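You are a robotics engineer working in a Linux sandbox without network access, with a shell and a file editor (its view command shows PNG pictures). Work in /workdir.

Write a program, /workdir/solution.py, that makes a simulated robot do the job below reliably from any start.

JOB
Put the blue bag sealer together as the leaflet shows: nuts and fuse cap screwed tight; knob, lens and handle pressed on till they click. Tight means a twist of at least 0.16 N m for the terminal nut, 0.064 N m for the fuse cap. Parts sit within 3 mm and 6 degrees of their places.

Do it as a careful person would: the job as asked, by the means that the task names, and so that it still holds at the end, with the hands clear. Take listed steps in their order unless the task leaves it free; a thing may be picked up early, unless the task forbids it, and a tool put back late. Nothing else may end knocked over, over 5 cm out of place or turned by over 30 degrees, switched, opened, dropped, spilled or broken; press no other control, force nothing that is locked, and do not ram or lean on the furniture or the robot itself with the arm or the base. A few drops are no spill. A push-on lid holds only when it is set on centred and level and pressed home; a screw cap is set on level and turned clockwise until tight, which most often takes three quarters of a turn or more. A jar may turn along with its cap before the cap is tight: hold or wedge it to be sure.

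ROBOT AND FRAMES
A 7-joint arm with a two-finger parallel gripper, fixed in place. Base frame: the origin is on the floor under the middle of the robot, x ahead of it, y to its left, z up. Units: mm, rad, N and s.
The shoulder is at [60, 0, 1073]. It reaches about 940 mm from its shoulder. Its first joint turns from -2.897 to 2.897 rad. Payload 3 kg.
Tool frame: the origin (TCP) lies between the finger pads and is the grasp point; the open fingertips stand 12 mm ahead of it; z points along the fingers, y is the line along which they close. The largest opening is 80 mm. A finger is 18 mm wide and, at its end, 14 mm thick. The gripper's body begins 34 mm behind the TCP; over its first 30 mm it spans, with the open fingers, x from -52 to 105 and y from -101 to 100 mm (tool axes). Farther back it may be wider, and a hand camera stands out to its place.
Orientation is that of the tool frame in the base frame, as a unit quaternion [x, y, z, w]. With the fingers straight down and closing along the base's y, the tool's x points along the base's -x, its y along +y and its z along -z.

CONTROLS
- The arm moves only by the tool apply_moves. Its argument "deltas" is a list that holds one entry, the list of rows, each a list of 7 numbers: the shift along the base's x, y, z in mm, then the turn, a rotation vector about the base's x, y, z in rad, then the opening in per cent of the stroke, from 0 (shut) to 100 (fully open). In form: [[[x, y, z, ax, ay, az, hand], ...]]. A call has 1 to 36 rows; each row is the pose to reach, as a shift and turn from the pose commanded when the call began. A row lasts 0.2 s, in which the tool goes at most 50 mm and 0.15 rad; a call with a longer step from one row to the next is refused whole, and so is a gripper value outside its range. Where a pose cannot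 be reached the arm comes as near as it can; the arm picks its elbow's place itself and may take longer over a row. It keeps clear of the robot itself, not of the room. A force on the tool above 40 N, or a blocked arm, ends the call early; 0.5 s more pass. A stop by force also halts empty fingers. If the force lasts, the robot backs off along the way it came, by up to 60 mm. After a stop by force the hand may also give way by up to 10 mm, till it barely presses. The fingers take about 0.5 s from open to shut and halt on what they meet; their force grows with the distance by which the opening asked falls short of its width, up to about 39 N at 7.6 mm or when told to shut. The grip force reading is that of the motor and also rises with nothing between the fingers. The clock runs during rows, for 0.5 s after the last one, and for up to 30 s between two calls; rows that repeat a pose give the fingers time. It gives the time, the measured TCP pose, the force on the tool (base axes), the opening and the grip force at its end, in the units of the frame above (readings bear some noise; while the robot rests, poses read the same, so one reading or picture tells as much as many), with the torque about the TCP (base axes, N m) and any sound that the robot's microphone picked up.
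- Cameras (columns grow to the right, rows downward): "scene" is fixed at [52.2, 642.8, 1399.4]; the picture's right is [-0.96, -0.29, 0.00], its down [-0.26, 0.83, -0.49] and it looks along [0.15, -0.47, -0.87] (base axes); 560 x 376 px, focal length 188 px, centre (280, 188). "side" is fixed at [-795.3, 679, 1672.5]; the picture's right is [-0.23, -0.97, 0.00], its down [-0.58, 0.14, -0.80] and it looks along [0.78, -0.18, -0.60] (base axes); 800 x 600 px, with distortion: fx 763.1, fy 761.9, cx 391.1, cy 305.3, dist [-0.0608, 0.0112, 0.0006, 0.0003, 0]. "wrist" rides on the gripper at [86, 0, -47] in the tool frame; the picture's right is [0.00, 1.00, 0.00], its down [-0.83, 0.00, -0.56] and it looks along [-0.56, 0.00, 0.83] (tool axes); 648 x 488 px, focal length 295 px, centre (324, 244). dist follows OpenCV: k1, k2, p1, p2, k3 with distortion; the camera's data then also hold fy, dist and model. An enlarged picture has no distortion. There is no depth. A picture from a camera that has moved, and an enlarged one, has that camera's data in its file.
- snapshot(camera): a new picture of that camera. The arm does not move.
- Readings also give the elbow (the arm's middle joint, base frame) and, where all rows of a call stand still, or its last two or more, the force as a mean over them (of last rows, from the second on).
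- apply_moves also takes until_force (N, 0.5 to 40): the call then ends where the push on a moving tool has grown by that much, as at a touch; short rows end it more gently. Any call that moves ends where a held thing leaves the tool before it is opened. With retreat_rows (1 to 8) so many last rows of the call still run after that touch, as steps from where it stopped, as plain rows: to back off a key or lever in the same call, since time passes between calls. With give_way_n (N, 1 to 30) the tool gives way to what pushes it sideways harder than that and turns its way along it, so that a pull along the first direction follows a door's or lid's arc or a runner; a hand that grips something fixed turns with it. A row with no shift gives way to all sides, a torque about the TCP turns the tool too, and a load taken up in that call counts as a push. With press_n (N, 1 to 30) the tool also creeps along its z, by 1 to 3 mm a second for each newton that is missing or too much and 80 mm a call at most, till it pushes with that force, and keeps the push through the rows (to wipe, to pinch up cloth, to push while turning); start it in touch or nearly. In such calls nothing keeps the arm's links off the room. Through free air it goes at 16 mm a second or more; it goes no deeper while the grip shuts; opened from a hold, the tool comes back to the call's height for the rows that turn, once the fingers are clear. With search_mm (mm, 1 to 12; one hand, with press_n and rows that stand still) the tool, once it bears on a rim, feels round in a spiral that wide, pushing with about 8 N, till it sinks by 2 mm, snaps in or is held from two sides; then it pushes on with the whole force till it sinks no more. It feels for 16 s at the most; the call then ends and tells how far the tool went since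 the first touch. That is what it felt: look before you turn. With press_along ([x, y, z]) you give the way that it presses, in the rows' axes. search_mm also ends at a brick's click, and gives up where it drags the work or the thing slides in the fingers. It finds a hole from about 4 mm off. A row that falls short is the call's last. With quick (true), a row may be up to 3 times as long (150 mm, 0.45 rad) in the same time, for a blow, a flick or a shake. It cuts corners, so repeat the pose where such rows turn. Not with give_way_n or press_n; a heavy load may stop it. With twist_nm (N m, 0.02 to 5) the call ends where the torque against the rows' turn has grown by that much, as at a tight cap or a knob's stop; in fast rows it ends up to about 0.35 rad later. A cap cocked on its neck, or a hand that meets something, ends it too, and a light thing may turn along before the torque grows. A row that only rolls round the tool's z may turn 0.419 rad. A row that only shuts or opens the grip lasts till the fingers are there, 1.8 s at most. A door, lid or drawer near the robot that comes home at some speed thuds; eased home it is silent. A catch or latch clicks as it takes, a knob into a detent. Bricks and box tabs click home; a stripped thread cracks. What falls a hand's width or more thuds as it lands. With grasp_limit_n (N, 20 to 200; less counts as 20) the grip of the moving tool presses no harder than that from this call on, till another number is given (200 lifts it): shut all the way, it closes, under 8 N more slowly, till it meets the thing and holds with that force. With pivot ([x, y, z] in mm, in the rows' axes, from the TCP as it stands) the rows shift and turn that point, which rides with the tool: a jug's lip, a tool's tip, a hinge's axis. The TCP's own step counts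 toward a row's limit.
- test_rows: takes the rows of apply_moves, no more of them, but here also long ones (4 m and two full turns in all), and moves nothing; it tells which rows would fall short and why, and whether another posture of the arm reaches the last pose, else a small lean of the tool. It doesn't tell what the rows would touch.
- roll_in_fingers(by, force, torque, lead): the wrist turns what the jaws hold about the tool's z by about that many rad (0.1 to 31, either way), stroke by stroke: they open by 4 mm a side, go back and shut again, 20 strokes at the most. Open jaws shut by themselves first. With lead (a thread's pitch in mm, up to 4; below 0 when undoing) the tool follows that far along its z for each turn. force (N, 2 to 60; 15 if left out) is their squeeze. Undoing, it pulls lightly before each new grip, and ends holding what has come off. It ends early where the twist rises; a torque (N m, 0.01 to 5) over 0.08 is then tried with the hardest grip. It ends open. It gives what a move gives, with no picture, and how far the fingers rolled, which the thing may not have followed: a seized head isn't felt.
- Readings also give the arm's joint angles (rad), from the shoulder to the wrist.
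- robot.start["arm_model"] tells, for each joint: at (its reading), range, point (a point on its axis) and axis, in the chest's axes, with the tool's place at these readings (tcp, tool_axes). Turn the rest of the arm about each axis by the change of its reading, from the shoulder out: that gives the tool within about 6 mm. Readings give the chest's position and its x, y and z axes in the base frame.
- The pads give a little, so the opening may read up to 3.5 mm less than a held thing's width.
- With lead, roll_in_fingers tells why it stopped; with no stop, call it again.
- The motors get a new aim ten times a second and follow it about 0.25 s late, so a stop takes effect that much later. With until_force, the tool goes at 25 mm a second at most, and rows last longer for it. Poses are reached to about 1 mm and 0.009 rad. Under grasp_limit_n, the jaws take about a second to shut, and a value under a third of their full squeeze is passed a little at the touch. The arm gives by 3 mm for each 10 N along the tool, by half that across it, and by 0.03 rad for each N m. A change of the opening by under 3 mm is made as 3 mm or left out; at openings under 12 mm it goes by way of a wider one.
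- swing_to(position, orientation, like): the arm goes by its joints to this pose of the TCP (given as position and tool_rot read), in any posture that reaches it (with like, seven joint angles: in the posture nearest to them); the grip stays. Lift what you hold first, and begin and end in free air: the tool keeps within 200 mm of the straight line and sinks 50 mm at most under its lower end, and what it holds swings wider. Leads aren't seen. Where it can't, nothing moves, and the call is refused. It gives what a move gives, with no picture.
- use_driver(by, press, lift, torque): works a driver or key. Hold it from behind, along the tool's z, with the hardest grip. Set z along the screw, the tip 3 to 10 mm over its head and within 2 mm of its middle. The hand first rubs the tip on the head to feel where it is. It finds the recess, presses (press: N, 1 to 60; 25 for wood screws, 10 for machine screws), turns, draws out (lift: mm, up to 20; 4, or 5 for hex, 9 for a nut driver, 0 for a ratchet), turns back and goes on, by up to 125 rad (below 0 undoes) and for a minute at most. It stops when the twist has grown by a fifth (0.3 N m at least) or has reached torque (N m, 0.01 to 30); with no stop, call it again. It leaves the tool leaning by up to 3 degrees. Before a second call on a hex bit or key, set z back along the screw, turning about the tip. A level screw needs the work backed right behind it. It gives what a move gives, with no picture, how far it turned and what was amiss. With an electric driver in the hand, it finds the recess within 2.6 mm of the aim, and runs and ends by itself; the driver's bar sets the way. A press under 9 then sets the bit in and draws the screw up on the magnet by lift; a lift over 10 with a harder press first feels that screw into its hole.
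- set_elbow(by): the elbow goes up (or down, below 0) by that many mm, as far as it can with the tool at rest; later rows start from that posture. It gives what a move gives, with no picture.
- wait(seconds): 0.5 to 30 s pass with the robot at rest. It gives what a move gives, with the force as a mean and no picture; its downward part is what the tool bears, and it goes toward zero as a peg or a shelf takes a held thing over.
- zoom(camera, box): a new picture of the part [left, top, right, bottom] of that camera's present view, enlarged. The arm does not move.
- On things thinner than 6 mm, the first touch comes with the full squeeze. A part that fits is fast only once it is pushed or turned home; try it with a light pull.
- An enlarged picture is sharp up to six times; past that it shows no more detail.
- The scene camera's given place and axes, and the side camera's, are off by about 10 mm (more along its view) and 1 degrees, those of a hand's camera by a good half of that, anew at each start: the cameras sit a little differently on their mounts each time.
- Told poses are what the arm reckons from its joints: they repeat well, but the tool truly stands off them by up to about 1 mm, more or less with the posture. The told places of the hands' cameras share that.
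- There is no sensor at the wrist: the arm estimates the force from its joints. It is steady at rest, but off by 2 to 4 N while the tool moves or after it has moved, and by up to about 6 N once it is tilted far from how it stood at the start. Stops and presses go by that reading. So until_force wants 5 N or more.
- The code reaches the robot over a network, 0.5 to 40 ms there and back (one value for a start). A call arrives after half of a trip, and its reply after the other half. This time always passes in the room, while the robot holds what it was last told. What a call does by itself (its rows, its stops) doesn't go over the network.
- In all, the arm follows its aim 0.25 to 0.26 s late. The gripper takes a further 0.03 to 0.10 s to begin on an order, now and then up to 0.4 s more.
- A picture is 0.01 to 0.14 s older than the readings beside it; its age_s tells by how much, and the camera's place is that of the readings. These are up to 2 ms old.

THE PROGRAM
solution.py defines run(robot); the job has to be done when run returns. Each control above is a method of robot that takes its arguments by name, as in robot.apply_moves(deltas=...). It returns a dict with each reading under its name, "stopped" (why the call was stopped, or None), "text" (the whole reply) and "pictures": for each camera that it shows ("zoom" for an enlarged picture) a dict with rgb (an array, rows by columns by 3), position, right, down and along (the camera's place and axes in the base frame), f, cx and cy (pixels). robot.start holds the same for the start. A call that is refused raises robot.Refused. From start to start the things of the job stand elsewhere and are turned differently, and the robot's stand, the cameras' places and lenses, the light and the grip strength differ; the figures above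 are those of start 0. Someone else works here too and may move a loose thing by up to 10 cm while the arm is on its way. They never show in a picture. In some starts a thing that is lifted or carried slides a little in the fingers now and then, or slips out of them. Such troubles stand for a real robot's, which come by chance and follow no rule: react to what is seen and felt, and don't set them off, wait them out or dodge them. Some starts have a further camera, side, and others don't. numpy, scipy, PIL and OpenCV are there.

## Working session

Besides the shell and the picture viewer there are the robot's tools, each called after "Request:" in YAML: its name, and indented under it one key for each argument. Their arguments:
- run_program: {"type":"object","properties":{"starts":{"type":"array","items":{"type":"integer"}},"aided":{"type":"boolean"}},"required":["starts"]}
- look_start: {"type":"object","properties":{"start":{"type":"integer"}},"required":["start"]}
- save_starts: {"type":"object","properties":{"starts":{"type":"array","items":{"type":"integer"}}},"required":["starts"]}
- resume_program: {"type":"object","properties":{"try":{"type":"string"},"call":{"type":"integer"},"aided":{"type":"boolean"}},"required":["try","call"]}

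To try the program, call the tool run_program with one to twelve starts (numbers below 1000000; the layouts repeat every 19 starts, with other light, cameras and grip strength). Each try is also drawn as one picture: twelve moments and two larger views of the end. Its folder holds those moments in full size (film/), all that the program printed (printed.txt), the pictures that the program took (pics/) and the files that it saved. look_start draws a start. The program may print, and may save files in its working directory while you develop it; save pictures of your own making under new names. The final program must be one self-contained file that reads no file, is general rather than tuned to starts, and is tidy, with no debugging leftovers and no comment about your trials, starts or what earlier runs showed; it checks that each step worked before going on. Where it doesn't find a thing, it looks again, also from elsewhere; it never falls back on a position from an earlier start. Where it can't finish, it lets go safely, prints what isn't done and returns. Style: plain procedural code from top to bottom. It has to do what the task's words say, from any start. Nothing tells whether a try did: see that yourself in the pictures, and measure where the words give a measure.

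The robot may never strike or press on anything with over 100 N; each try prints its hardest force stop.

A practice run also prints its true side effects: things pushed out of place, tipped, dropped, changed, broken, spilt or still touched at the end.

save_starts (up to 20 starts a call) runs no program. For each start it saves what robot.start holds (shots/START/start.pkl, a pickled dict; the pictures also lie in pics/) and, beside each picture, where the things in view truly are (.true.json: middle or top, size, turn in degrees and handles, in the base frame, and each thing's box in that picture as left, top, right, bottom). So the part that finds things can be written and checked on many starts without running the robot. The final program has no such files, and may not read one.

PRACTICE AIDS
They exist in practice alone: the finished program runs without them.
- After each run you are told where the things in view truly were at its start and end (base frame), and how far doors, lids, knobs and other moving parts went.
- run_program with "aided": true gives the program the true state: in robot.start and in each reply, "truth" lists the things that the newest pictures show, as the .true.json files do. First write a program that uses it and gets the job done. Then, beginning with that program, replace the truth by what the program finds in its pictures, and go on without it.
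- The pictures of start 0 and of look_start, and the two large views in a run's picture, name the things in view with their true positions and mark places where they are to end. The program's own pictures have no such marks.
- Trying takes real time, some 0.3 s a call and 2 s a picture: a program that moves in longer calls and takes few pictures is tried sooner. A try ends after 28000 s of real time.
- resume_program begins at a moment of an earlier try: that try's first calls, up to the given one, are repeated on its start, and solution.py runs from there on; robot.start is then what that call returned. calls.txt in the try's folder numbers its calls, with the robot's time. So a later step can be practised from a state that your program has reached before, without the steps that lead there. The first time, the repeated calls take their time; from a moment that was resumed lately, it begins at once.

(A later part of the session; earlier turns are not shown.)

```bash
cd /workdir && cat src/30_shapes.py src/32_calib.py src/34_finding.py
```

```text
# ---------------------------------------------------------------- the sealer's parts
# The case's frame: x from the hinge to the free end, y from the controls to the back, z up from the counter.
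# Every part has its origin in the middle of its underside; the hinge pin in the middle of its head.

STROKE = 80.0
DECK = 60.0
STRIP_Y = 12.0
STUD_X = (-75.0, 145.0)
STRIP_X = 35.0
RAIL_Y = (STRIP_Y + 21.5, STRIP_Y - 21.5)
CONTROL_Y = -36.0
FUSE_X, TIMER_X, LAMP_X = -60.0, 35.0, 115.0
HINGE_X, HINGE_Z = -138.0, 96.0
TAB_X = 109.8


def case_shape():
    shape = block((-165, -52.5, 5), (165, 52.5, DECK + 0.2), 4.2)
    for x in STUD_X:
        shape += rod((x, STRIP_Y, DECK), 2.8, 20, bevel=(0.8, 0.8))
    for x in (STRIP_X - 60, STRIP_X + 60):
        for y in RAIL_Y:
            shape += rod((x, y, DECK), 1.95, 12.1, bevel=(0.8, 0.8))
    shape += rod((FUSE_X, CONTROL_Y, DECK + 0.2), 7.5, 18) + ring((FUSE_X, CONTROL_Y, DECK + 18.2), 4.5)
    shape += ring((TIMER_X, CONTROL_Y, DECK + 2.2), 7) + rod((TIMER_X, CONTROL_Y, DECK + 2.2), 2.9, 10.9, bevel=(0.8, 0.8))
    shape += ring((LAMP_X, CONTROL_Y, DECK + 1.1), 9.1) + rod((LAMP_X, CONTROL_Y, DECK + 1.1), 4, 8.8, bevel=(1, 1))
    for y in (STRIP_Y - 22.7, STRIP_Y + 18.9):
        shape += block((HINGE_X - 19.9, y, DECK + 0.2), (HINGE_X + 19.9, y + 3.8, 110))
        shape += ring((HINGE_X, y, HINGE_Z), 3.75, 1)
    return shape + solid_box((HINGE_X - 18, STRIP_Y - 19, DECK), (HINGE_X + 18, STRIP_Y + 19, 82))


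def drilled_strip(length, width, height, pitch, bore):
    return (block((-length / 2, -width / 2, 0), (length / 2, width / 2, height))
            + ring((-pitch / 2, 0, height), bore / 2) + ring((pitch / 2, 0, height), bore / 2))


def element_shape():
    shape = block((-102, -3, 0), (102, 3, 1))
    for x in (-110, 110):
        shape += block((x - 8, -8, 0), (x + 8, 8, 1)) + ring((x, 0, 1), 3.5)
    return shape


def arm_shape():
    return (block((-149.8, -17.9, 0), (-126.2, 17.9, 35)) + block((-126.2, -18, 15), (150, 18, 35), 2.3)
            + ring((HINGE_X, -17.9, 25), 3.6, 1) + ring((HINGE_X, 17.9, 25), 3.6, 1)
            + block((TAB_X - 12, -6, 35), (TAB_X + 12, 6, 42.7)) + solid_box((-57, -5.5, 0), (126, 5.5, 15)))


def lens_shape():
    return rod((0, 0, 0), 8.5, 13.2, bevel=(1.0, 3.5))


def pin_shape():
    return ring((0, -7.5, 0), 6.5, 1) + rod((0, -5.2, 0), 8, 12.7, 1) + rod((0, 7.5, 0), 3, 56, 1, bevel=(1.6, 3.7))


def tray_shape():
    return sum((line((side * 104.6, -105, 13), (side * 104.6, 105, 13))
                + line((-95, side * 114.8, 13), (95, side * 114.8, 13)) for side in (-1, 1)), [])


SHAPES = {
    "case": case_shape(),
    "bar": drilled_strip(240, 22, 8, 220, 7.2),
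    "element": element_shape(),
    "nut": rod((0, 0, 3), 11.55, 10) + ring((0, 0, 13), 3.3),
    "cover": block((-95, -14.2, 0), (95, 14.2, 9.7)),
    "rail": drilled_strip(159.8, 13, 9, 120, 5.6),
    "fuse": rod((0, 0, 0), 3.1, 32, bevel=(0.5, 0.5)) + ring((0, 0, 26.3), 3.1) + ring((0, 0, 5.7), 3.1),
    "cap": rod((0, 0, 0), 11.65, 26.9, bevel=(1.15, 2.5)),
    "knob": rod((0, 0, 0), 12.5, 17, bevel=(1.5, 5)),
    "lens": lens_shape(),
    "arm": arm_shape(),
    "pin": pin_shape(),
    "handle": block((-36.1, -23, 0), (36.1, 23, 14.2)) + block((-36.1, -23.2, 9), (36.1, 23.2, 19.4), 5),
    "tray": tray_shape(),
    "stand": block((-9.7, -9.7, 0), (9.7, 9.7, 12.5), 0.8),
}

# The turn about its upright after which a thing looks the same; 0 for round things.
PERIODS = {"case": 2 * np.pi, "arm": 2 * np.pi, "pin": 2 * np.pi, "stand": np.pi / 2,
           "bar": np.pi, "element": np.pi, "cover": np.pi, "rail": np.pi, "handle": np.pi, "tray": np.pi,
           "nut": 0, "fuse": 0, "cap": 0, "knob": 0, "lens": 0}

# Colours against the picture's grey, as the middle and spread of log green, log red/green and log blue/green.
COLOURS = {
    "blue": ((0.1, -0.35, 0.35), (0.8, 0.2, 0.17)),
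    "pale": ((0.8, 0.0, 0.03), (0.5, 0.13, 0.17)),
    "grey": ((0.2, -0.03, 0.05), (0.5, 0.12, 0.12)),
    "black": ((-0.7, -0.03, 0.06), (0.5, 0.14, 0.14)),
    "tan": ((0.4, 0.24, -0.32), (0.7, 0.12, 0.14)),
    "copper": ((-0.2, 0.5, -0.48), (0.9, 0.16, 0.2)),
    "brass": ((0.2, 0.25, -1.0), (0.9, 0.18, 0.35)),
    "red": ((-0.8, 1.4, 0.0), (0.9, 0.5, 0.35)),
}

# What a thing shows from above: colour, height, and patches (x, y, half length, half width, corner radius).
FACES = {
    "case": ("blue", DECK, [(0, 0, 165, 52, 4)]),
    "bar": ("pale", 8, [(0, 0, 120, 11, 1)]),
    "element": ("copper", 1, [(-110, 0, 8, 8, 1), (110, 0, 8, 8, 1)]),
    "nut": ("brass", 13, [(0, 0, 11.5, 11.5, 11.5)]),
    "cover": ("tan", 9.7, [(0, 0, 95, 14, 1)]),
    "rail": ("pale", 9, [(0, 0, 80, 6.5, 1)]),
    "fuse": ("pale", 29, [(0, 0, 3.1, 3.1, 3.1)]),
    "cap": ("black", 26, [(0, 0, 11.5, 11.5, 11.5)]),
    "knob": ("pale", 16, [(0, 0, 12, 12, 12)]),
    "lens": ("red", 11, [(0, 0, 8.5, 8.5, 8.5)]),
    "arm": ("blue", 35, [(0, 0, 150, 18, 2)]),
    "pin": ("black", 0, [(0, 0, 8, 7.5, 2)]),
    "handle": ("black", 16, [(0, 0, 36, 23, 2)]),
    "tray": ("grey", 13, [(0, 0, 104.6, 114.8, 12)]),
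    "stand": ("tan", 12.5, [(0, 0, 9.7, 9.7, 1)]),
}


def pad_edges(width):
    shape = []
    for side in (-1, 1):
        inner, rear, joint, outer = (side * (width / 2 + depth) for depth in (1.5, 8.4, 9.33, 14.15))
        shape += line((9, joint, -5), (9, joint, 6)) + line((9, inner, -5.86), (9, joint, -5.86))
        shape += line((9, inner, 9.47), (9, outer, 9.47))
        shape += line((8, rear, -5.86), (-8, rear, -5.67)) + line((-9, inner, -5.67), (-9, rear, -5.67))
    return shape


def finger_shape(width):
    shape = []
    for side in (-1, 1):
        for inner, outer, half, back, front in ((0.3, 14.5, 9.8, -7, 11.5), (5, 20, 11, -20, -6), (10, 30, 12, -45, -16)):
            y = sorted((side * (width / 2 + inner), side * (width / 2 + outer)))
            shape += solid_box((-half, y[0], back), (half, y[1], front))
    return shape


def free_of_fingers(view):
    """A mask of the picture that leaves the fingers out."""
    mask = np.full(view["rgb"].shape[:2], 255, np.uint8)
    fingers, tool = view["screens"][0]
    for _, low, high in fingers:
        corners = np.array(np.meshgrid(*np.c_[low - 2, high + 2])).reshape(3, -1).T
        cv2.fillConvexPoly(mask, cv2.convexHull(project(view, apply(tool, corners)).astype(np.int32)), 0)
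    return mask


# ---------------------------------------------------------------- the counter's height and the camera's mount

def plan_view(view, frame, low, high, cell, layer="rgb"):
    """The picture redrawn as seen square on to the frame's x-y plane, and where it has anything to show."""
    x, y = np.meshgrid(np.arange(low[0], high[0], cell), np.arange(low[1], high[1], cell))
    points = apply(frame, np.dstack([x, y, np.zeros_like(x)]))
    pixels = project(view, points)
    shown = in_picture(view, pixels) & (apply(inverse(view["camera"]), points)[..., 2] > 20)
    shown &= sample(view["free"], pixels) > 254
    return sample(view[layer], pixels), shown


def texture_of(rgb):
    grey = np.log(cv2.cvtColor(rgb, cv2.COLOR_RGB2GRAY).astype(np.float32) + 8)
    grey = cv2.GaussianBlur(grey, (0, 0), 0.8) - cv2.GaussianBlur(grey, (0, 0), 12)
    return np.clip(128 + 200 * grey, 0, 255).astype(np.uint8)


def rays_through(view, pixels):
    local = np.c_[(np.asarray(pixels) - view["centre"]) / view["f"], np.ones(len(pixels))]
    return unit(local @ view["camera"][:3, :3].T)


def matched_points(first, second):
    """The places of the marks that both views show."""
    finder = cv2.SIFT_create(3000, contrastThreshold=0.02)
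    (keys_a, marks_a), (keys_b, marks_b) = (finder.detectAndCompute(texture_of(view["rgb"]), view["free"])
                                            for view in (first, second))
    if min(len(keys_a), len(keys_b)) < 10:
        return np.zeros((0, 3))
    pairs = [a for a, b in cv2.BFMatcher().knnMatch(marks_a, marks_b, k=2) if a.distance < 0.75 * b.distance]
    rays_a = rays_through(first, np.reshape([keys_a[pair.queryIdx].pt for pair in pairs], (-1, 2)))
    rays_b = rays_through(second, np.reshape([keys_b[pair.trainIdx].pt for pair in pairs], (-1, 2)))
    base, across = second["camera"][:3, 3] - first["camera"][:3, 3], np.cross(rays_a, rays_b)
    depth = (np.cross(base, rays_b) * across).sum(axis=1) / np.maximum((across ** 2).sum(axis=1), 1e-9)
    sound = (np.abs(unit(across) @ base) < 3) & (depth > 150) & (depth < 750)
    return first["camera"][:3, 3] + depth[sound, None] * rays_a[sound]


def counter_height(points):
    """The height, well above the floor, at which most of the points lie."""
    heights = points[points[:, 2] > 300, 2]
    if len(heights) < 20:
        return None
    commonest = heights[np.argmax((np.abs(heights[:, None] - heights) < 8).sum(axis=1))]
    return float(np.median(heights[np.abs(heights - commonest) < 12]))


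def leaflet_points(points):
    """Points all over the leaflet that leans behind the case, from marks in the case's frame."""
    x, y, z = points[((points > (0, 70, 20)) & (points < (430, 350, 300))).all(axis=1)].T
    usual = np.array([80.0, 0.0, 0.58])
    plane = least_squares(lambda p: np.r_[p[0] + p[1] * x + p[2] * z - y, (p - usual) * (0.01, 20, 20)],
                          usual, loss="soft_l1", f_scale=2.0).x
    x, z = (grid.ravel() for grid in np.meshgrid(np.arange(0, 450, 8), np.arange(24, 200, 4)))
    return np.c_[x, plane[0] + plane[1] * x + plane[2] * z, z]


def counter_matches(views, frame, low, high):
    """Marks on the counter that two views share: the views' numbers and the rays in each camera's frame."""
    plans = [plan_view(view, frame, low, high, 1.0) for view in views]
    plans = [(texture_of(rgb), cv2.erode(shown.astype(np.uint8), np.ones((25, 25)))) for rgb, shown in plans]
    matches = []
    for i, (image_a, shown_a) in enumerate(plans):
        for j, (image_b, shown_b) in enumerate(plans[:i]):
            here = cv2.goodFeaturesToTrack(cv2.GaussianBlur(image_a, (0, 0), 1.5), 1000, 0.004, 10,
                                           mask=shown_a & shown_b, blockSize=9)
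            if here is None:
                continue
            there = cv2.calcOpticalFlowPyrLK(image_a, image_b, here, None, winSize=(25, 25), maxLevel=2)[0]
            back = cv2.calcOpticalFlowPyrLK(image_b, image_a, there, None, winSize=(25, 25), maxLevel=2)[0]
            for a, b, c in zip(here[:, 0], there[:, 0], back[:, 0]):
                if np.linalg.norm(c - a) > 0.3 or np.linalg.norm(b - a) > 40:
                    continue
                patches = cv2.getRectSubPix(image_a, (25, 25), a), cv2.getRectSubPix(image_b, (25, 25), b)
                if cv2.matchTemplate(*patches, cv2.TM_CCOEFF_NORMED)[0, 0] > 0.85:
                    rays = [apply(inverse(views[k]["camera"]) @ frame, (*(spot + low), 0)) for k, spot in ((i, a), (j, b))]
                    matches.append([i, j, *rays[0], *rays[1]])
    return np.array(matches).reshape(-1, 8)


def mount_by_fingers(views, told_mount):
    """The camera's place on the hand, from where it sees the open fingers."""
    views = [dict(view, camera=told_mount, screens=[]) for view in views]
    pads = scan(pad_edges(STROKE), np.eye(4), views, (24, 18, 24), 1.5)
    pads, share = fit(pad_edges(STROKE), pads, views, (3, 3, 3, 0.02, 0.02, 0.02), reach=1.5, step=0.7)
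    return inverse(pads) @ told_mount if share > 0.5 else told_mount


def mount_by_counter(views, matches, mount, height):
    """Turns the mount about the TCP and shifts the counter until the views agree on the counter's marks."""
    tools = np.array([view["tool"] for view in views])

    def misfit(values):
        cameras = tools @ pose(turn=values[:3] / 1000) @ mount
        spots = []
        for numbers, rays in ((matches[:, 0], matches[:, 2:5]), (matches[:, 1], matches[:, 5:])):
            chosen = cameras[numbers.astype(int)]
            rays = np.einsum("nij,nj->ni", chosen[:, :3, :3], rays)
            spots.append(chosen[:, :2, 3] + rays[:, :2] * ((values[3] - chosen[:, 2, 3]) / rays[:, 2])[:, None])
        return np.r_[(spots[0] - spots[1]).ravel(), values[:3] / 10]

    values = np.array([0, 0, 0, height])
    for scale in (4.0, 1.5, 0.5):
        values = least_squares(misfit, values, loss="cauchy", f_scale=scale).x
    return pose(turn=values[:3] / 1000) @ mount, values[3]


# ---------------------------------------------------------------- finding a thing in pictures

PLAN_CELL = 1.5


def likeness(colours, name):
    middle, spread = COLOURS[FACES[name][0]]
    return np.exp(-0.5 * (((colours - np.float32(middle)) / np.float32(spread)) ** 2).sum(axis=-1))


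def face_mask(name, turn):
    """The thing's top face drawn on a grid of plan cells round its origin, and that grid."""
    patches = FACES[name][2]
    reach = int(max(np.hypot(abs(x) + a, abs(y) + b) for x, y, a, b, _ in patches) / PLAN_CELL) + 3
    grid = np.dstack(np.meshgrid(*[np.arange(-reach, reach + 1) * PLAN_CELL] * 2))
    turned = grid @ level_pose((0, 0, 0), turn)[:2, :2]
    outside = [np.linalg.norm(np.maximum(np.abs(turned - (x, y)) - (a - corner, b - corner), 0), axis=2) - corner
               for x, y, a, b, corner in patches]
    return np.clip(0.5 - np.min(outside, axis=0) / PLAN_CELL, 0, 1).astype(np.float32), grid


def face_size(name):
    return max(np.hypot(abs(x) + a, abs(y) + b) for x, y, a, b, _ in FACES[name][2])


def likely_poses(name, views, frame, area, turn_range, count):
    """Level poses on the frame's x-y plane where both the colour and the outline of the top face show."""
    total, weight = 0.0, 1e-3
    for view in views:
        plans = [plan_view(view, frame @ pose((0, 0, FACES[name][1])), *area, PLAN_CELL, layer)
                 for layer in ("colours", "tones")]
        shown = plans[0][1][..., None].astype(np.float32)
        total = total + shown * np.dstack([likeness(plans[0][0], name), edge_field(plans[1][0], 1.2)])
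        weight = weight + shown
    layers = cv2.split(total / weight)
    step = min(0.3, 6.0 / face_size(name))
    limit = min(turn_range, PERIODS[name] / 2, np.pi / 2) if name != "pin" else 0.0
    turns = np.linspace(-limit, limit, 2 * int(np.ceil(limit / step)) + 1)
    scores = []
    for turn in turns:
        mask = face_mask(name, turn)[0]
        dy, dx = np.gradient(cv2.GaussianBlur(mask, (0, 0), 0.7))
        rim = (dx ** 2 + dy ** 2).sum()
        colour, straight, slanted = (cv2.filter2D(layer, -1, kernel, borderType=cv2.BORDER_CONSTANT) for layer, kernel
                                     in zip(layers, (mask / mask.sum(), (dx ** 2 - dy ** 2) / rim, 2 * dx * dy / rim)))
        scores.append(colour * np.maximum(straight + slanted, 0))
    best, chosen, poses = np.max(scores, axis=0), np.argmax(scores, axis=0), []
    for _ in range(count):
        _, score, _, (column, row) = cv2.minMaxLoc(best)
        if score < 0.01:
            break
        poses.append(frame @ level_pose((*(area[0] + PLAN_CELL * np.array([column, row])), 0), turns[chosen[row, column]]))
        cv2.circle(best, (column, row), int(12 / PLAN_CELL), 0, -1)
    return poses


def colour_share(name, T, views):
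    """How well the thing's top face has its colour, in the view that shows this best."""
    mask, grid = face_mask(name, 0.0)
    points = grid[mask > 0.99]
    points = apply(T, np.c_[points, np.full(len(points), FACES[name][1])][::1 + len(points) // 300])
    shares = [0.0]
    for view in views:
        pixels = project(view, points)
        shown = in_picture(view, pixels) & (sample(view["free"], pixels)[...] > 254)
        if shown.mean() > 0.25:
            shares.append(float(likeness(sample(view["colours"], pixels[shown]), name).mean()))
    return max(shares)


def facing(views, T, count):
    """The views that have the thing nearest to their middle."""
    def off_axis(view):
        local = apply(inverse(view["camera"]), T[:3, 3])
        return np.arctan2(np.linalg.norm(local[:2]), local[2])
    return sorted(views, key=off_axis)[:count]


def pin_down(name, guess, views, span=(6, 6, 4), turn_range=0.03, screens=()):
    """The pose of a thing that lies level near the guess, and how sure that is (0 to 1)."""
    turns = np.zeros((1, 3))
    if PERIODS[name]:
        count = int(np.ceil(turn_range * np.linalg.norm(outline(SHAPES[name], np.ones(3) * 1e3, 9)[0], axis=1).max() / 3))
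        turns = np.outer(np.linspace(-turn_range, turn_range, 2 * count + 1), (0, 0, 1))
    T = scan(SHAPES[name], guess, views, span, 2.0, turns, screens)
    T, share = fit(SHAPES[name], T, views, (3, 3, 3, 0.001, 0.001, 0.03 if PERIODS[name] else 0), screens=screens)
    return T, share * min(1.0, colour_share(name, T, views) / 0.2)


def find(name, views, frame, area, turn_range, taken=()):
    """The best pose for the thing on the frame's x-y plane, away from the places taken, and how sure that is."""
    best = (None, 0.0)
    for guess in likely_poses(name, views, frame, area, turn_range, 4 + len(taken) // 3):
        if any(np.linalg.norm(guess[:2, 3] - place[:2]) < 12 for place in taken):
            continue
        if name == "pin":
            found = [pin_down(name, guess, facing(views, guess, 3), (4, 4, 4), turn_range)]
        else:
            flips = (0, np.pi) if PERIODS[name] > np.pi else (0,)
            found = [pin_down(name, guess @ pose(turn=(0, 0, flip)), facing(views, guess, 3),
                              turn_range=min(0.15, 3 / face_size(name))) for flip in flips]
        best = max([best] + found, key=lambda candidate: candidate[1])
    return best
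```

```bash
cd /workdir && cat src/40_robot.py src/50_survey.py
```

```text
# ---------------------------------------------------------------- moving the arm
# "job" is a dict with the robot, its last reading, the opening it was last told, and what is known so far.

SHOULDER = np.array([60.0, 0.0, 1073.0])
FINGERTIP = 12.0
TRAVEL_HEIGHT = 160.0
TOUCH = 8.0


class Trouble(Exception):
    """A step did not work out."""


def hand_pose(place, heading, pitch=0.0):
    """Fingers down, with the camera looking along the heading; pitch turns the camera's view downward."""
    return level_pose(place, heading) @ pose(turn=(0, np.pi + pitch, 0))


def shifted(T, shift):
    return pose(shift) @ T


def raised(T, height):
    return shifted(T, (0, 0, height))


def heading_of(T):
    return np.arctan2(-T[0, 1], T[1, 1])


def azimuth_of(place):
    return np.arctan2(place[1] - SHOULDER[1], place[0] - SHOULDER[0])


def wrist_angle(T):
    """The hand's heading against the arm's, counted from the middle of the last joint's range."""
    return wrap(heading_of(T) - azimuth_of(T[:3, 3]) - np.pi / 4)


def within_reach(T):
    outward = T[:3, 3] - SHOULDER
    wrist = outward - 207 * T[:3, 2] - 88 * unit(outward - T[:3, 2] * (outward @ T[:3, 2]))
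    return 215 < np.linalg.norm(wrist) < 708 and abs(wrist_angle(T)) < 2.75


def tool_pose(job):
    T = pose(job["reading"]["position"])
    T[:3, :3] = Rotation.from_quat(job["reading"]["tool_rot"]).as_matrix()
    return T


def path_between(start, end, pace, turn_pace):
    """Poses from start to end, turning the way round that the wrist can go."""
    shift = end[:3, 3] - start[:3, 3]
    spin = wrist_angle(end) - wrist_angle(start) + wrap(azimuth_of(end[:3, 3]) - azimuth_of(start[:3, 3]))
    lean = turn_of(inverse(start) @ level_pose((0, 0, 0), -spin) @ end)
    count = max(1, int(np.ceil(max(np.linalg.norm(shift) / pace, np.hypot(spin, np.linalg.norm(lean)) / turn_pace))))
    poses = []
    for share in np.arange(1, count + 1) / count:
        T = level_pose((0, 0, 0), share * spin) @ start @ pose(turn=share * lean)
        T[:3, 3] = start[:3, 3] + share * shift
        poses.append(T)
    return poses


def command(job, control, **arguments):
    job["reading"] = getattr(job["robot"], control)(**arguments)
    return job["reading"]


def move(job, *targets, pace=40.0, turn_pace=0.14, **options):
    """Goes through the target poses at the pace (mm a row). Returns whether it got there without a stop."""
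    poses = []
    for target in targets:
        poses += path_between(poses[-1] if poses else tool_pose(job), target, pace, turn_pace) + [target]
    while poses:
        here, rows = tool_pose(job), []
        poses = path_between(here, poses[0], 48.0, 0.148) + poses[1:]
        for T in poses[:36]:
            turn = turn_of(T @ inverse(here))
            if np.linalg.norm(turn) > 2.8:
                break
            rows.append([float(value) for value in (*(T[:3, 3] - here[:3, 3]), *turn, job["opening"])])
        if command(job, "apply_moves", deltas=[rows], **options)["stopped"]:
            return False
        poses = poses[len(rows):]
    return True


def stay(job, rows, **options):
    return command(job, "apply_moves", deltas=[[[0.0] * 6 + [job["opening"]]] * rows], **options)


def set_opening(job, width, **options):
    """Opens or shuts the fingers to the width in mm; returns the width they come to."""
    job["opening"] = float(np.clip(100 * width / STROKE, 0, 100))
    return stay(job, 2, **options)["width"]


def at_height(job, T, height):
    """The pose straight above or below T, that far over the counter."""
    return raised(T, job["case"][2, 3] + height - T[2, 3])


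def travel(job, target, turn_first=False):
    """Goes up, over everything on the counter, and down to the target."""
    here = tool_pose(job)
    stops = [at_height(job, T, TRAVEL_HEIGHT) for T in (here, target)]
    stops = [stop for stop, T in zip(stops, (here, target)) if stop[2, 3] > T[2, 3] + 1]
    if turn_first:
        stops.insert(1, shifted(target, (stops[0] if stops else here)[:3, 3] - target[:3, 3]))
    return move(job, *stops, target)


# ---------------------------------------------------------------- the hand camera

def told_camera(picture):
    T = pose(picture["position"])
    T[:3, :3] = Rotation.from_matrix(np.c_[picture["right"], picture["down"], picture["along"]]).as_matrix()
    return T


def take_view(job):
    """A picture from the hand camera, with all that is needed to measure in it."""
    picture = job["robot"].snapshot(camera="wrist")["pictures"]["wrist"]
    tool = told_camera(picture) @ inverse(job["told_mount"])
    view = {"rgb": picture["rgb"], "tones": tones_of(picture["rgb"]), "colours": colours_of(picture["rgb"]),
            "f": picture["f"], "centre": np.array([picture["cx"], picture["cy"]]) - 0.5,
            "tool": tool, "screens": [(finger_shape(job["reading"]["width"]), tool)]}
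    set_mount([view], job["mount"])
    return view


def set_mount(views, mount):
    for view in views:
        view["camera"] = view["tool"] @ mount
        view["free"] = free_of_fingers(view)


def viewpoint(job, target, heading, pitch, distance):
    """The hand's pose from which the camera looks straight at the target."""
    T = hand_pose((0, 0, 0), heading, pitch)
    camera = T @ job["mount"]
    return shifted(T, target - camera[:3, 3] - distance * camera[:3, 2])


# ---------------------------------------------------------------- surveying the counter

SURE = 0.42

# Where in the case's frame things are looked for first, how high they lie, and how far they may be turned.
STRIP_TRAY = (((-560, -240), (-170, 120)), 12, 0.3)
FRONT = (((-250, -240), (250, -50)), 0, 0.5)
KNOB_TRAY = (((140, -240), (520, 120)), 3, np.pi)
HOMES = {"bar": STRIP_TRAY, "element": STRIP_TRAY, "cover": STRIP_TRAY, "rail": STRIP_TRAY, "arm": FRONT,
         "nut": KNOB_TRAY, "stand": KNOB_TRAY, "cap": KNOB_TRAY, "knob": KNOB_TRAY, "lens": KNOB_TRAY,
         "handle": KNOB_TRAY, "pin": (KNOB_TRAY[0], 18, 0.5), "tray": (KNOB_TRAY[0], 0, 0.5)}


def find_case(job):
    """Sweeps the camera round the robot until it sees the case; returns the views taken."""
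    first = azimuth_of(tool_pose(job)[:3, 3])
    way = 0.35 if first < 0.45 else -0.35
    views, points = [], np.zeros((0, 3))
    for step in (0, 1, 2, 3, 4, 1.5, -1, -2, -3):
        azimuth = np.clip(first + step * way, -2.5, 2.5)
        move(job, hand_pose(SHOULDER + (380 * np.cos(azimuth), 380 * np.sin(azimuth), -30), azimuth))
        views.append(take_view(job))
        if len(views) < 2:
            continue
        job["mount"] = mount_by_fingers(views, job["told_mount"])
        set_mount(views, job["mount"])
        points = np.vstack([points, matched_points(*views[-2:])])
        height = counter_height(points)
        if height is None:
            continue
        frame = level_pose((*SHOULDER[:2], height), azimuth - np.pi / 2)
        job["case"], sure = find("case", views[-3:], frame, ((-600, 200), (600, 900)), np.pi / 2)
        if sure > 0.55:
            return views
    raise Trouble("the sealer's case is not in sight")


def look_at(job, x, y, turn, pitch, distance):
    """A view of a spot in the case's frame, from the front turned by that much."""
    target, heading = apply(job["case"], (x, y, 0)), yaw_of(job["case"]) + np.pi / 2 + turn
    for extra in (0.0, 0.15, 0.3, -0.15, -0.3):
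        T = viewpoint(job, target, heading, pitch + extra, distance)
        if within_reach(T):
            break
    travel(job, T)
    return take_view(job)


def look_over_counter(job, spots):
    """Takes views of the spots, beginning at the nearer end of their row."""
    here = apply(inverse(job["case"]), tool_pose(job)[:3, 3])
    if abs(spots[0][0] - here[0]) > abs(spots[-1][0] - here[0]):
        spots = spots[::-1]
    return [look_at(job, *spot) for spot in spots]


def places_taken(job, thing):
    return [other["pose"][:3, 3] for other in job["things"] if other is not thing and other["pose"] is not None]


def find_at_home(job, thing, views):
    area, height, turn_range = HOMES[thing["name"]]
    T, sure = find(thing["name"], views, raised(job["case"], height), area, turn_range, places_taken(job, thing))
    thing["pose"] = T if sure > SURE else None


def survey(job):
    """Finds the case, settles the camera's mount and the counter's height, and finds the loose parts."""
    high_views = find_case(job)
    views = look_over_counter(job, [(340, -80, 0.0, 0.3, 270), (280, -70, 0.9, 0.1, 290), (60, -80, -0.7, 0.2, 290),
                                    (-20, -70, 0.0, 0.0, 290), (-320, -70, 0.0, 0.2, 290), (-370, -70, 1.0, 0.25, 290)])
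    matches = counter_matches(views, job["case"], np.array([-600, -240]), (560, 80))
    if len(matches) > 40:
        job["mount"], job["case"][2, 3] = mount_by_counter(views, matches, job["mount"], job["case"][2, 3])
    set_mount(views + high_views, job["mount"])
    job["case"], _ = pin_down("case", job["case"], facing(views, job["case"], 3), (6, 6, 0), 0.02)
    marks = [matched_points(a, b) for a, b in zip(high_views + views, (high_views + views)[1:])]
    job["leaflet"] = apply(job["case"], leaflet_points(apply(inverse(job["case"]), np.vstack(marks))))
    for thing in job["things"]:
        if thing["name"] == "fuse":
            stand = named(job, "stand")["pose"]
            thing["pose"] = None if stand is None else stand.copy()
        else:
            find_at_home(job, thing, views)
```

```bash
cd /workdir && cat src/60_fetch.py src/80_main.py dev/common.py dev/exp3.py
```

```text
# ---------------------------------------------------------------- fetching a part

# How each part is gripped: its width, the room left beside each finger, and the TCP's place in its frame.
GRIPS = {
    "bar": (22, 5, (45, 0, 15)), "element": (6, 5, (80, 0, 8.5)), "cover": (28.4, 5, (30, 0, 14.5)),
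    "rail": (13, 5, (30, 0, 17)), "nut": (23, 5, (0, 0, 15.5)), "fuse": (6.2, 5, (0, 0, 32)),
    "cap": (23.3, 5, (0, 0, 24)), "knob": (25, 5, (0, 0, 16)), "lens": (17, 5, (0, 0, 15)),
    "arm": (36, 6, (35, 0, 29)), "pin": (16, 5, (0, -3, 3)), "handle": (46, 5, (0, 0, 17)),
}


def named(job, name):
    return next(thing for thing in job["things"] if thing["name"] == name)


def grip_choices(name):
    """The ways to grip a part: the hand's pose in the part's frame, the width there, and a cost."""
    width, _, place = GRIPS[name]
    if not PERIODS[name]:
        return [(hand_pose(np.add(place, (0, 0, lift)), heading), width, 0.5 * lift)
                for heading in np.arange(24) * np.pi / 12 for lift in (0, 3)]
    if name == "pin":
        return [(hand_pose(place, np.pi / 2), width, 0)]
    if name == "arm":
        return [(hand_pose(place, np.pi), width, 0), (hand_pose((-60, 0, place[2]), 0), width, 2)]
    if name == "handle":
        return [(hand_pose(place, quarter * np.pi / 2), 72 if quarter % 2 else width, 3 * (quarter % 2))
                for quarter in range(4)]
    return [(hand_pose(np.add(place, (0, 0, 3 * lean)), np.pi, -lean) @ level_pose((0, 0, 0), 0), width, 20 * lean + 1 * flip)
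            if not flip else (level_pose((0, 0, 0), np.pi) @ hand_pose(np.add(place, (0, 0, 3 * lean)), np.pi, -lean), width, 20 * lean)
            for lean in (0, 0.06, 0.12, 0.18, 0.24) for flip in (0, 1)]


def obstacles(job, part):
    """Points on everything that the hand has to keep clear of."""
    above = np.array([0.0, 1.0, 1e4])
    others = [("case", job["case"])] + [(thing["name"], thing["pose"]) for thing in job["things"]
                                        if thing is not part and thing["pose"] is not None]
    return np.vstack([job["leaflet"]] + [apply(T, outline(SHAPES[name], above, 3.0)[0]) for name, T in others])


def clearance(hand, opening, points):
    """The least gap between the points and the hand as it comes down to that pose."""
    x, y, z = apply(inverse(hand), points).T
    gaps = [np.max([np.abs(x - middle) - half_x, np.abs(y) - half_y, z - front], axis=0).min()
            for middle, half_x, half_y, front in ((0, 9, opening / 2 + 14, FINGERTIP), (0, 11, opening / 2 + 28, -8),
                                                  (0, 35, 101, -34), (26.5, 78.5, 45, -34))]
    return min(gaps)


def choose_grip(job, part):
    """The best hand pose in the part's frame, the part's width between the fingers and the opening to come with."""
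    points, front, ranked = obstacles(job, part), yaw_of(job["case"]) + np.pi / 2, []
    for grip, width, cost in grip_choices(part["name"]):
        hand, opening = part["pose"] @ grip, min(STROKE, width + 2 * GRIPS[part["name"]][1])
        if within_reach(hand) and within_reach(seat_for(job, part, inverse(grip)) @ grip):
            cost += 0.5 * abs(wrap(heading_of(hand) - front - 0.4)) - min(clearance(hand, opening, points), 7.0)
            ranked.append((cost, grip, width, opening))
    if not ranked:
        raise Trouble(f"the {part['label']} is out of reach")
    return min(ranked, key=lambda choice: choice[0])[1:]


def seat_for(job, part, held):
    """The part's seat, turned in the way that suits the hand best among those that fit."""
    seat = job["case"] @ part["seat"]
    period = PERIODS[part["name"]]
    turn = wrap(yaw_of(job["case"]) + part["heading"] - heading_of(seat @ inverse(held)))
    return seat @ pose(turn=(0, 0, period * np.round(turn / period) if period else turn))


def screens_for(job, part):
    stand = named(job, "stand")["pose"]
    return [(SHAPES["stand"], stand)] if part["name"] == "fuse" and stand is not None else []


def look_closely(job, part, views):
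    """Takes one more view of a loose part and corrects its pose; returns whether it is still there."""
    views.append(take_view(job))
    T, sure = pin_down(part["name"], part["pose"], views, (6, 6, 2), screens=screens_for(job, part))
    _, still = pin_down(part["name"], T, views[-1:], (0, 0, 0), 0.0, screens_for(job, part))
    if min(sure, still) > 0.8 * SURE:
        part["pose"] = T
        return True
    return False


def grip_part(job, part):
    """Looks at the part on the way down and takes hold of it. Returns whether it is in the fingers."""
    views = []
    grip, width, opening = choose_grip(job, part)
    job["opening"] = STROKE and 100.0
    travel(job, at_height(job, part["pose"] @ grip, TRAVEL_HEIGHT))
    if not look_closely(job, part, views):
        return False
    hand = part["pose"] @ grip
    move(job, raised(hand, 45))
    if not look_closely(job, part, views):
        return False
    hand = part["pose"] @ grip
    job["opening"] = 100 * opening / STROKE
    move(job, raised(hand, 28), pace=8)
    move(job, hand, pace=5, until_force=TOUCH)
    move(job, hand, until_force=TOUCH)
    got = set_opening(job, 0)
    job["held"] = inverse(tool_pose(job)) @ part["pose"]
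    job["held"][1, 3] = inverse(grip)[1, 3]
    job["held"][:3, :3] = inverse(grip)[:3, :3]
    return width - 4.5 < got < width + 2


def see_held(job, part, view):
    """Corrects where the part sits in the fingers; returns how well it shows there."""
    shape = SHAPES[part["name"]]
    along = np.abs(job["held"][1, :3])
    freedom = np.r_[np.where(along > 0.7, 0.3, 1.0), np.where(along > 0.7, 0.02, 0.004)]
    if not PERIODS[part["name"]]:
        freedom = np.array([1, 1, 0.5, 0.005, 0.005, 0])
    T, share = fit(shape, view["tool"] @ job["held"], [view], freedom, step=0.8)
    job["held"] = inverse(view["tool"]) @ T
    return share


def see_case(job, view, held=()):
    """Corrects the case's pose for the arm's present posture; returns how well it shows."""
    screens = [(SHAPES[thing["name"]], thing["pose"]) for thing in job["things"] if thing.get("done")] + list(held)
    T, share = fit(SHAPES["case"], job["case"], [view], (1, 1, 0.5, 0.0005, 0.0005, 0.003), screens=screens)
    if share > 0.4:
        job["case"] = T
    return share


def line_up(job, part, offset):
    """Brings the held part, by sight, to the offset from its seat (in the case's axes)."""
    for _ in range(4):
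        view = take_view(job)
        see_held(job, part, view)
        see_case(job, view, [(SHAPES[part["name"]], view["tool"] @ job["held"])])
        hand = shifted(seat_for(job, part, job["held"]), job["case"][:3, :3] @ offset) @ inverse(job["held"])
        error = inverse(view["tool"]) @ hand
        if np.linalg.norm(error[:3, 3]) < 0.3 and np.linalg.norm(turn_of(error)) < 0.003:
            break
        move(job, tool_pose(job) @ error, pace=10)


# ---------------------------------------------------------------- the job

ALONG, ACROSS = np.pi, np.pi / 2

# The leaflet's steps: the part, its name in words, its seat in the case's frame and the hand's heading there.
STEPS = [
    ("bar", "insulating bar", (STRIP_X, STRIP_Y, DECK), ALONG),
    ("element", "heating element", (STRIP_X, STRIP_Y, DECK + 8), ALONG),
    ("nut", "terminal nut by the hinge", (STUD_X[0], STRIP_Y, DECK + 9), ACROSS),
    ("nut", "terminal nut at the free end", (STUD_X[1], STRIP_Y, DECK + 9), ACROSS),
    ("cover", "strip cover", (STRIP_X, STRIP_Y, DECK), ALONG),
    ("rail", "back clamp rail", (STRIP_X, RAIL_Y[0], DECK), ALONG),
    ("rail", "front clamp rail", (STRIP_X, RAIL_Y[1], DECK), ALONG),
    ("fuse", "fuse", (FUSE_X, CONTROL_Y, DECK), ACROSS),
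    ("cap", "fuse cap", (FUSE_X, CONTROL_Y, DECK), ACROSS),
    ("knob", "timer knob", (TIMER_X, CONTROL_Y, DECK + 2), ACROSS),
    ("lens", "lamp lens", (LAMP_X, CONTROL_Y, DECK + 1), ACROSS),
    ("arm", "pressure arm", (0, STRIP_Y, HINGE_Z - 25), ALONG),
    ("pin", "hinge pin", (HINGE_X, STRIP_Y - 30.2, HINGE_Z), ACROSS),
    ("handle", "handle", (TAB_X, STRIP_Y, HINGE_Z + 10), ALONG),
]


def new_job(robot):
    job = {"robot": robot, "reading": robot.start, "opening": 100.0}
    job["mount"] = job["told_mount"] = inverse(tool_pose(job)) @ told_camera(robot.start["pictures"]["wrist"])
    job["parts"] = [{"name": name, "label": label, "seat": pose(seat), "heading": heading, "pose": None, "done": False}
                    for name, label, seat, heading in STEPS]
    job["things"] = [{"name": name, "pose": None} for name in ("stand", "tray")] + job["parts"]
    return job


# ======== DEV ========
import pickle,time,os,sys
np.set_printoptions(suppress=True,linewidth=200,precision=2)
NAME={'blue sealer case':'case','insulating bar':'bar','heating element':'element','clamp rail':'rail','strip cover':'cover','ceramic fuse':'fuse','blue pressure arm':'arm','hinge pin':'pin','terminal nut':'nut','fuse cap':'cap','timer knob':'knob','lamp lens':'lens','arm handle':'handle','knob tray':'tray'}
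DEV=dict(n=0,views=[],fits=[],job=None,truth=None,verbose=True)
class Spy:
    def __init__(s,r): s.r=r; s.start=r.start; s.Refused=r.Refused
    def __getattr__(s,k):
        f=getattr(s.r,k)
        def g(**a):
            o=f(**a); DEV['n']+=1
            if o.get('truth') is not None: DEV['truth']=o['truth']
            if k not in('snapshot','zoom'):
                opt={x:y for x,y in a.items() if x!='deltas'}
                txt=[l for l in o['text'].split('\n') if not l.split(':')[0].strip() in('t','position','tool_rot','wrist_force','ft_torque','width','finger_force','joint angles','elbow','mean force','chest position','chest axes',"joints allow a turn about the tool's z of",'truth','')]
                if k!='apply_moves' or opt or o['stopped'] or len(txt)>1 or DEV.get('all'):
                    j=DEV['job']; p=apply(inverse(j['case']),o['position']) if j and j.get('case') is not None and 'position' in o else ''
                    print('  #%d'%DEV['n'],k[:5],opt,p,'F',o.get('wrist_force'),'M',o.get('ft_torque'),'w',o.get('width'),'|',' '.join(txt)[:420])
            return o
        return g
_take=take_view
def take_view(job):
    v=_take(job); v['n']=DEV['n']; DEV['views'].append(v); return v
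_fit=fit
def fit(shape,start,views,*a,**k):
    T,q=_fit(shape,start,views,*a,**k)
    nm=[n for n in SHAPES if SHAPES[n] is shape]
    DEV['fits'].append((nm[0] if nm else '?',T,q,[v['n'] for v in views],k.get('screens',()),sys._getframe(1).f_code.co_name))
    return T,q
def rel(T,ref):
    D=inverse(ref)@T; return '%s %s'%(D[:3,3],(turn_of(D)*1000).round(0))
_held=see_held
def see_held(job,part,view):
    b=job['held'].copy(); q=_held(job,part,view); print('   held#%d'%view['n'],part['name'],'%.2f'%q,rel(job['held'],b),end=' '); return q
_case=see_case
def see_case(job,view,*a):
    b=job['case'].copy(); q=_case(job,view,*a); print('case %.2f'%q,rel(job['case'],b)); return q
def truth(job,*names):
    tr=DEV['truth']
    if tr is None: return
    tr=tr['things'] if isinstance(tr,dict) else tr
    for t in tr:
        if NAME.get(t['name']) in names:
            print('   TRUE',t['name'],apply(inverse(job['case']),t['centre']),'yaw',round(t['yaw']-np.degrees(yaw_of(job['case']))),'tilt',t['tilt'],np.array(t['foot_top_z'])-702,{k:v for k,v in t.items() if k not in('name','centre','size','yaw','tilt','foot_top_z','box')})
def save_state(job,tag):
    pickle.dump({k:v for k,v in job.items() if k not in('robot','reading')},open('state_%s.pkl'%tag,'wb')); print('== state',tag,'after call',DEV['n'],'t',job['reading']['t'])
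def dump():
    out=[]
    for v in DEV['views']:
        w={k:x for k,x in v.items() if k not in('tones','colours','free','rgb')}; w['rgb']=cv2.imencode('.jpg',v['rgb'],[1,97,cv2.IMWRITE_JPEG_SAMPLING_FACTOR,cv2.IMWRITE_JPEG_SAMPLING_FACTOR_444])[1].tobytes(); out.append(w)
    pickle.dump(dict(views=out,fits=DEV['fits'],job={k:v for k,v in DEV['job'].items() if k not in('robot',)and k!='reading'}),open('log.pkl','wb'))
def resume(robot,path):
    robot=Spy(robot); job=pickle.load(open('/workdir/runs/'+path,'rb')); job.update(robot=robot,reading=robot.start); DEV['job']=job; return job

_move=move
def move(job,*T,**k):
    ok=_move(job,*T,**k)
    if sys._getframe(1).f_code.co_name=='line_up': print('     corr err',rel(tool_pose(job),T[-1]))
    return ok
def fetch_and_bring(job,part,off):
    print('##',part['label'])
    ok=grip_part(job,part); print('  gripped',ok,job['reading']['width'])
    move(job,raised(tool_pose(job),25),pace=8)
    hand=shifted(seat_for(job,part,job['held']),job['case'][:3,:3]@off)@inverse(job['held'])
    travel(job,raised(hand,10)); line_up(job,part,off); truth(job,part['name'])
def release(job,part):
    set_opening(job,job['reading']['width']+8); move(job,raised(tool_pose(job),45),pace=10); job['opening']=100.;stay(job,3)
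    v=take_view(job); see_case(job,v); seat=job['case']@part['seat']
    T,q=pin_down(part['name'],seat,[v],(0,0,14),0); print('  result %.2f'%q,rel(T,seat)); part['pose']=T;part['done']=True; truth(job,part['name'])
def run(robot):
    job=resume(robot,'006_start0/state_2b.pkl'); job['opening']=31/.8; P=job['parts']
    P[2]['pose']=job['case']@P[2]['seat'];P[2]['done']=True
    def tn(tag,name):
        take_view(job); t=[t for t in DEV['truth'] if t['name']==name][0]; r=job['reading']; print(tag,t['yaw'],t['foot_top_z'][0]-702,'heading %.1f'%np.degrees(heading_of(tool_pose(job))),'grip',r['finger_force'],r['width'],'Mz',r['ft_torque'][2])
    try:
        for part,h,rel_h in ((P[4],14,0),(P[5],16,5.5),(P[6],16,5.5)):
            fetch_and_bring(job,part,(0,0,h))
            move(job,raised(tool_pose(job),rel_h-h),pace=3,until_force=TOUCH)
            v=take_view(job); see_held(job,part,v); print(rel(v['tool']@job['held'],job['case']@part['seat']))
            release(job,part)
        save_state(job,'7')
        part=P[7]; fetch_and_bring(job,part,(0,0,22))
        move(job,raised(tool_pose(job),-22.5),pace=2,until_force=6); take_view(job); truth(job,'fuse'); release(job,part)
        save_state(job,'8')
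        part=P[8]; fetch_and_bring(job,part,(0,0,38))
        move(job,raised(tool_pose(job),-38),pace=2,until_force=6); tn('cap','fuse cap');truth(job,'cap','fuse')
        save_state(job,'8b')
        for k in range(3):
            r=command(job,'roll_in_fingers',by=10,force=15,torque=0.1,lead=1.5); tn('cap','fuse cap')
            if r['stopped']: break
        release(job,part); save_state(job,'9')
        for part in P[9:11]:
            fetch_and_bring(job,part,(0,0,15))
            move(job,raised(tool_pose(job),-16),pace=2,until_force=6); take_view(job); truth(job,part['name'])
            for f in (10,15,20,25,30):
                r=stay(job,5,press_n=f); take_view(job); truth(job,part['name'])
                if 'click' in r['text']: break
            release(job,part)
        save_state(job,'11')
    finally: dump()
```

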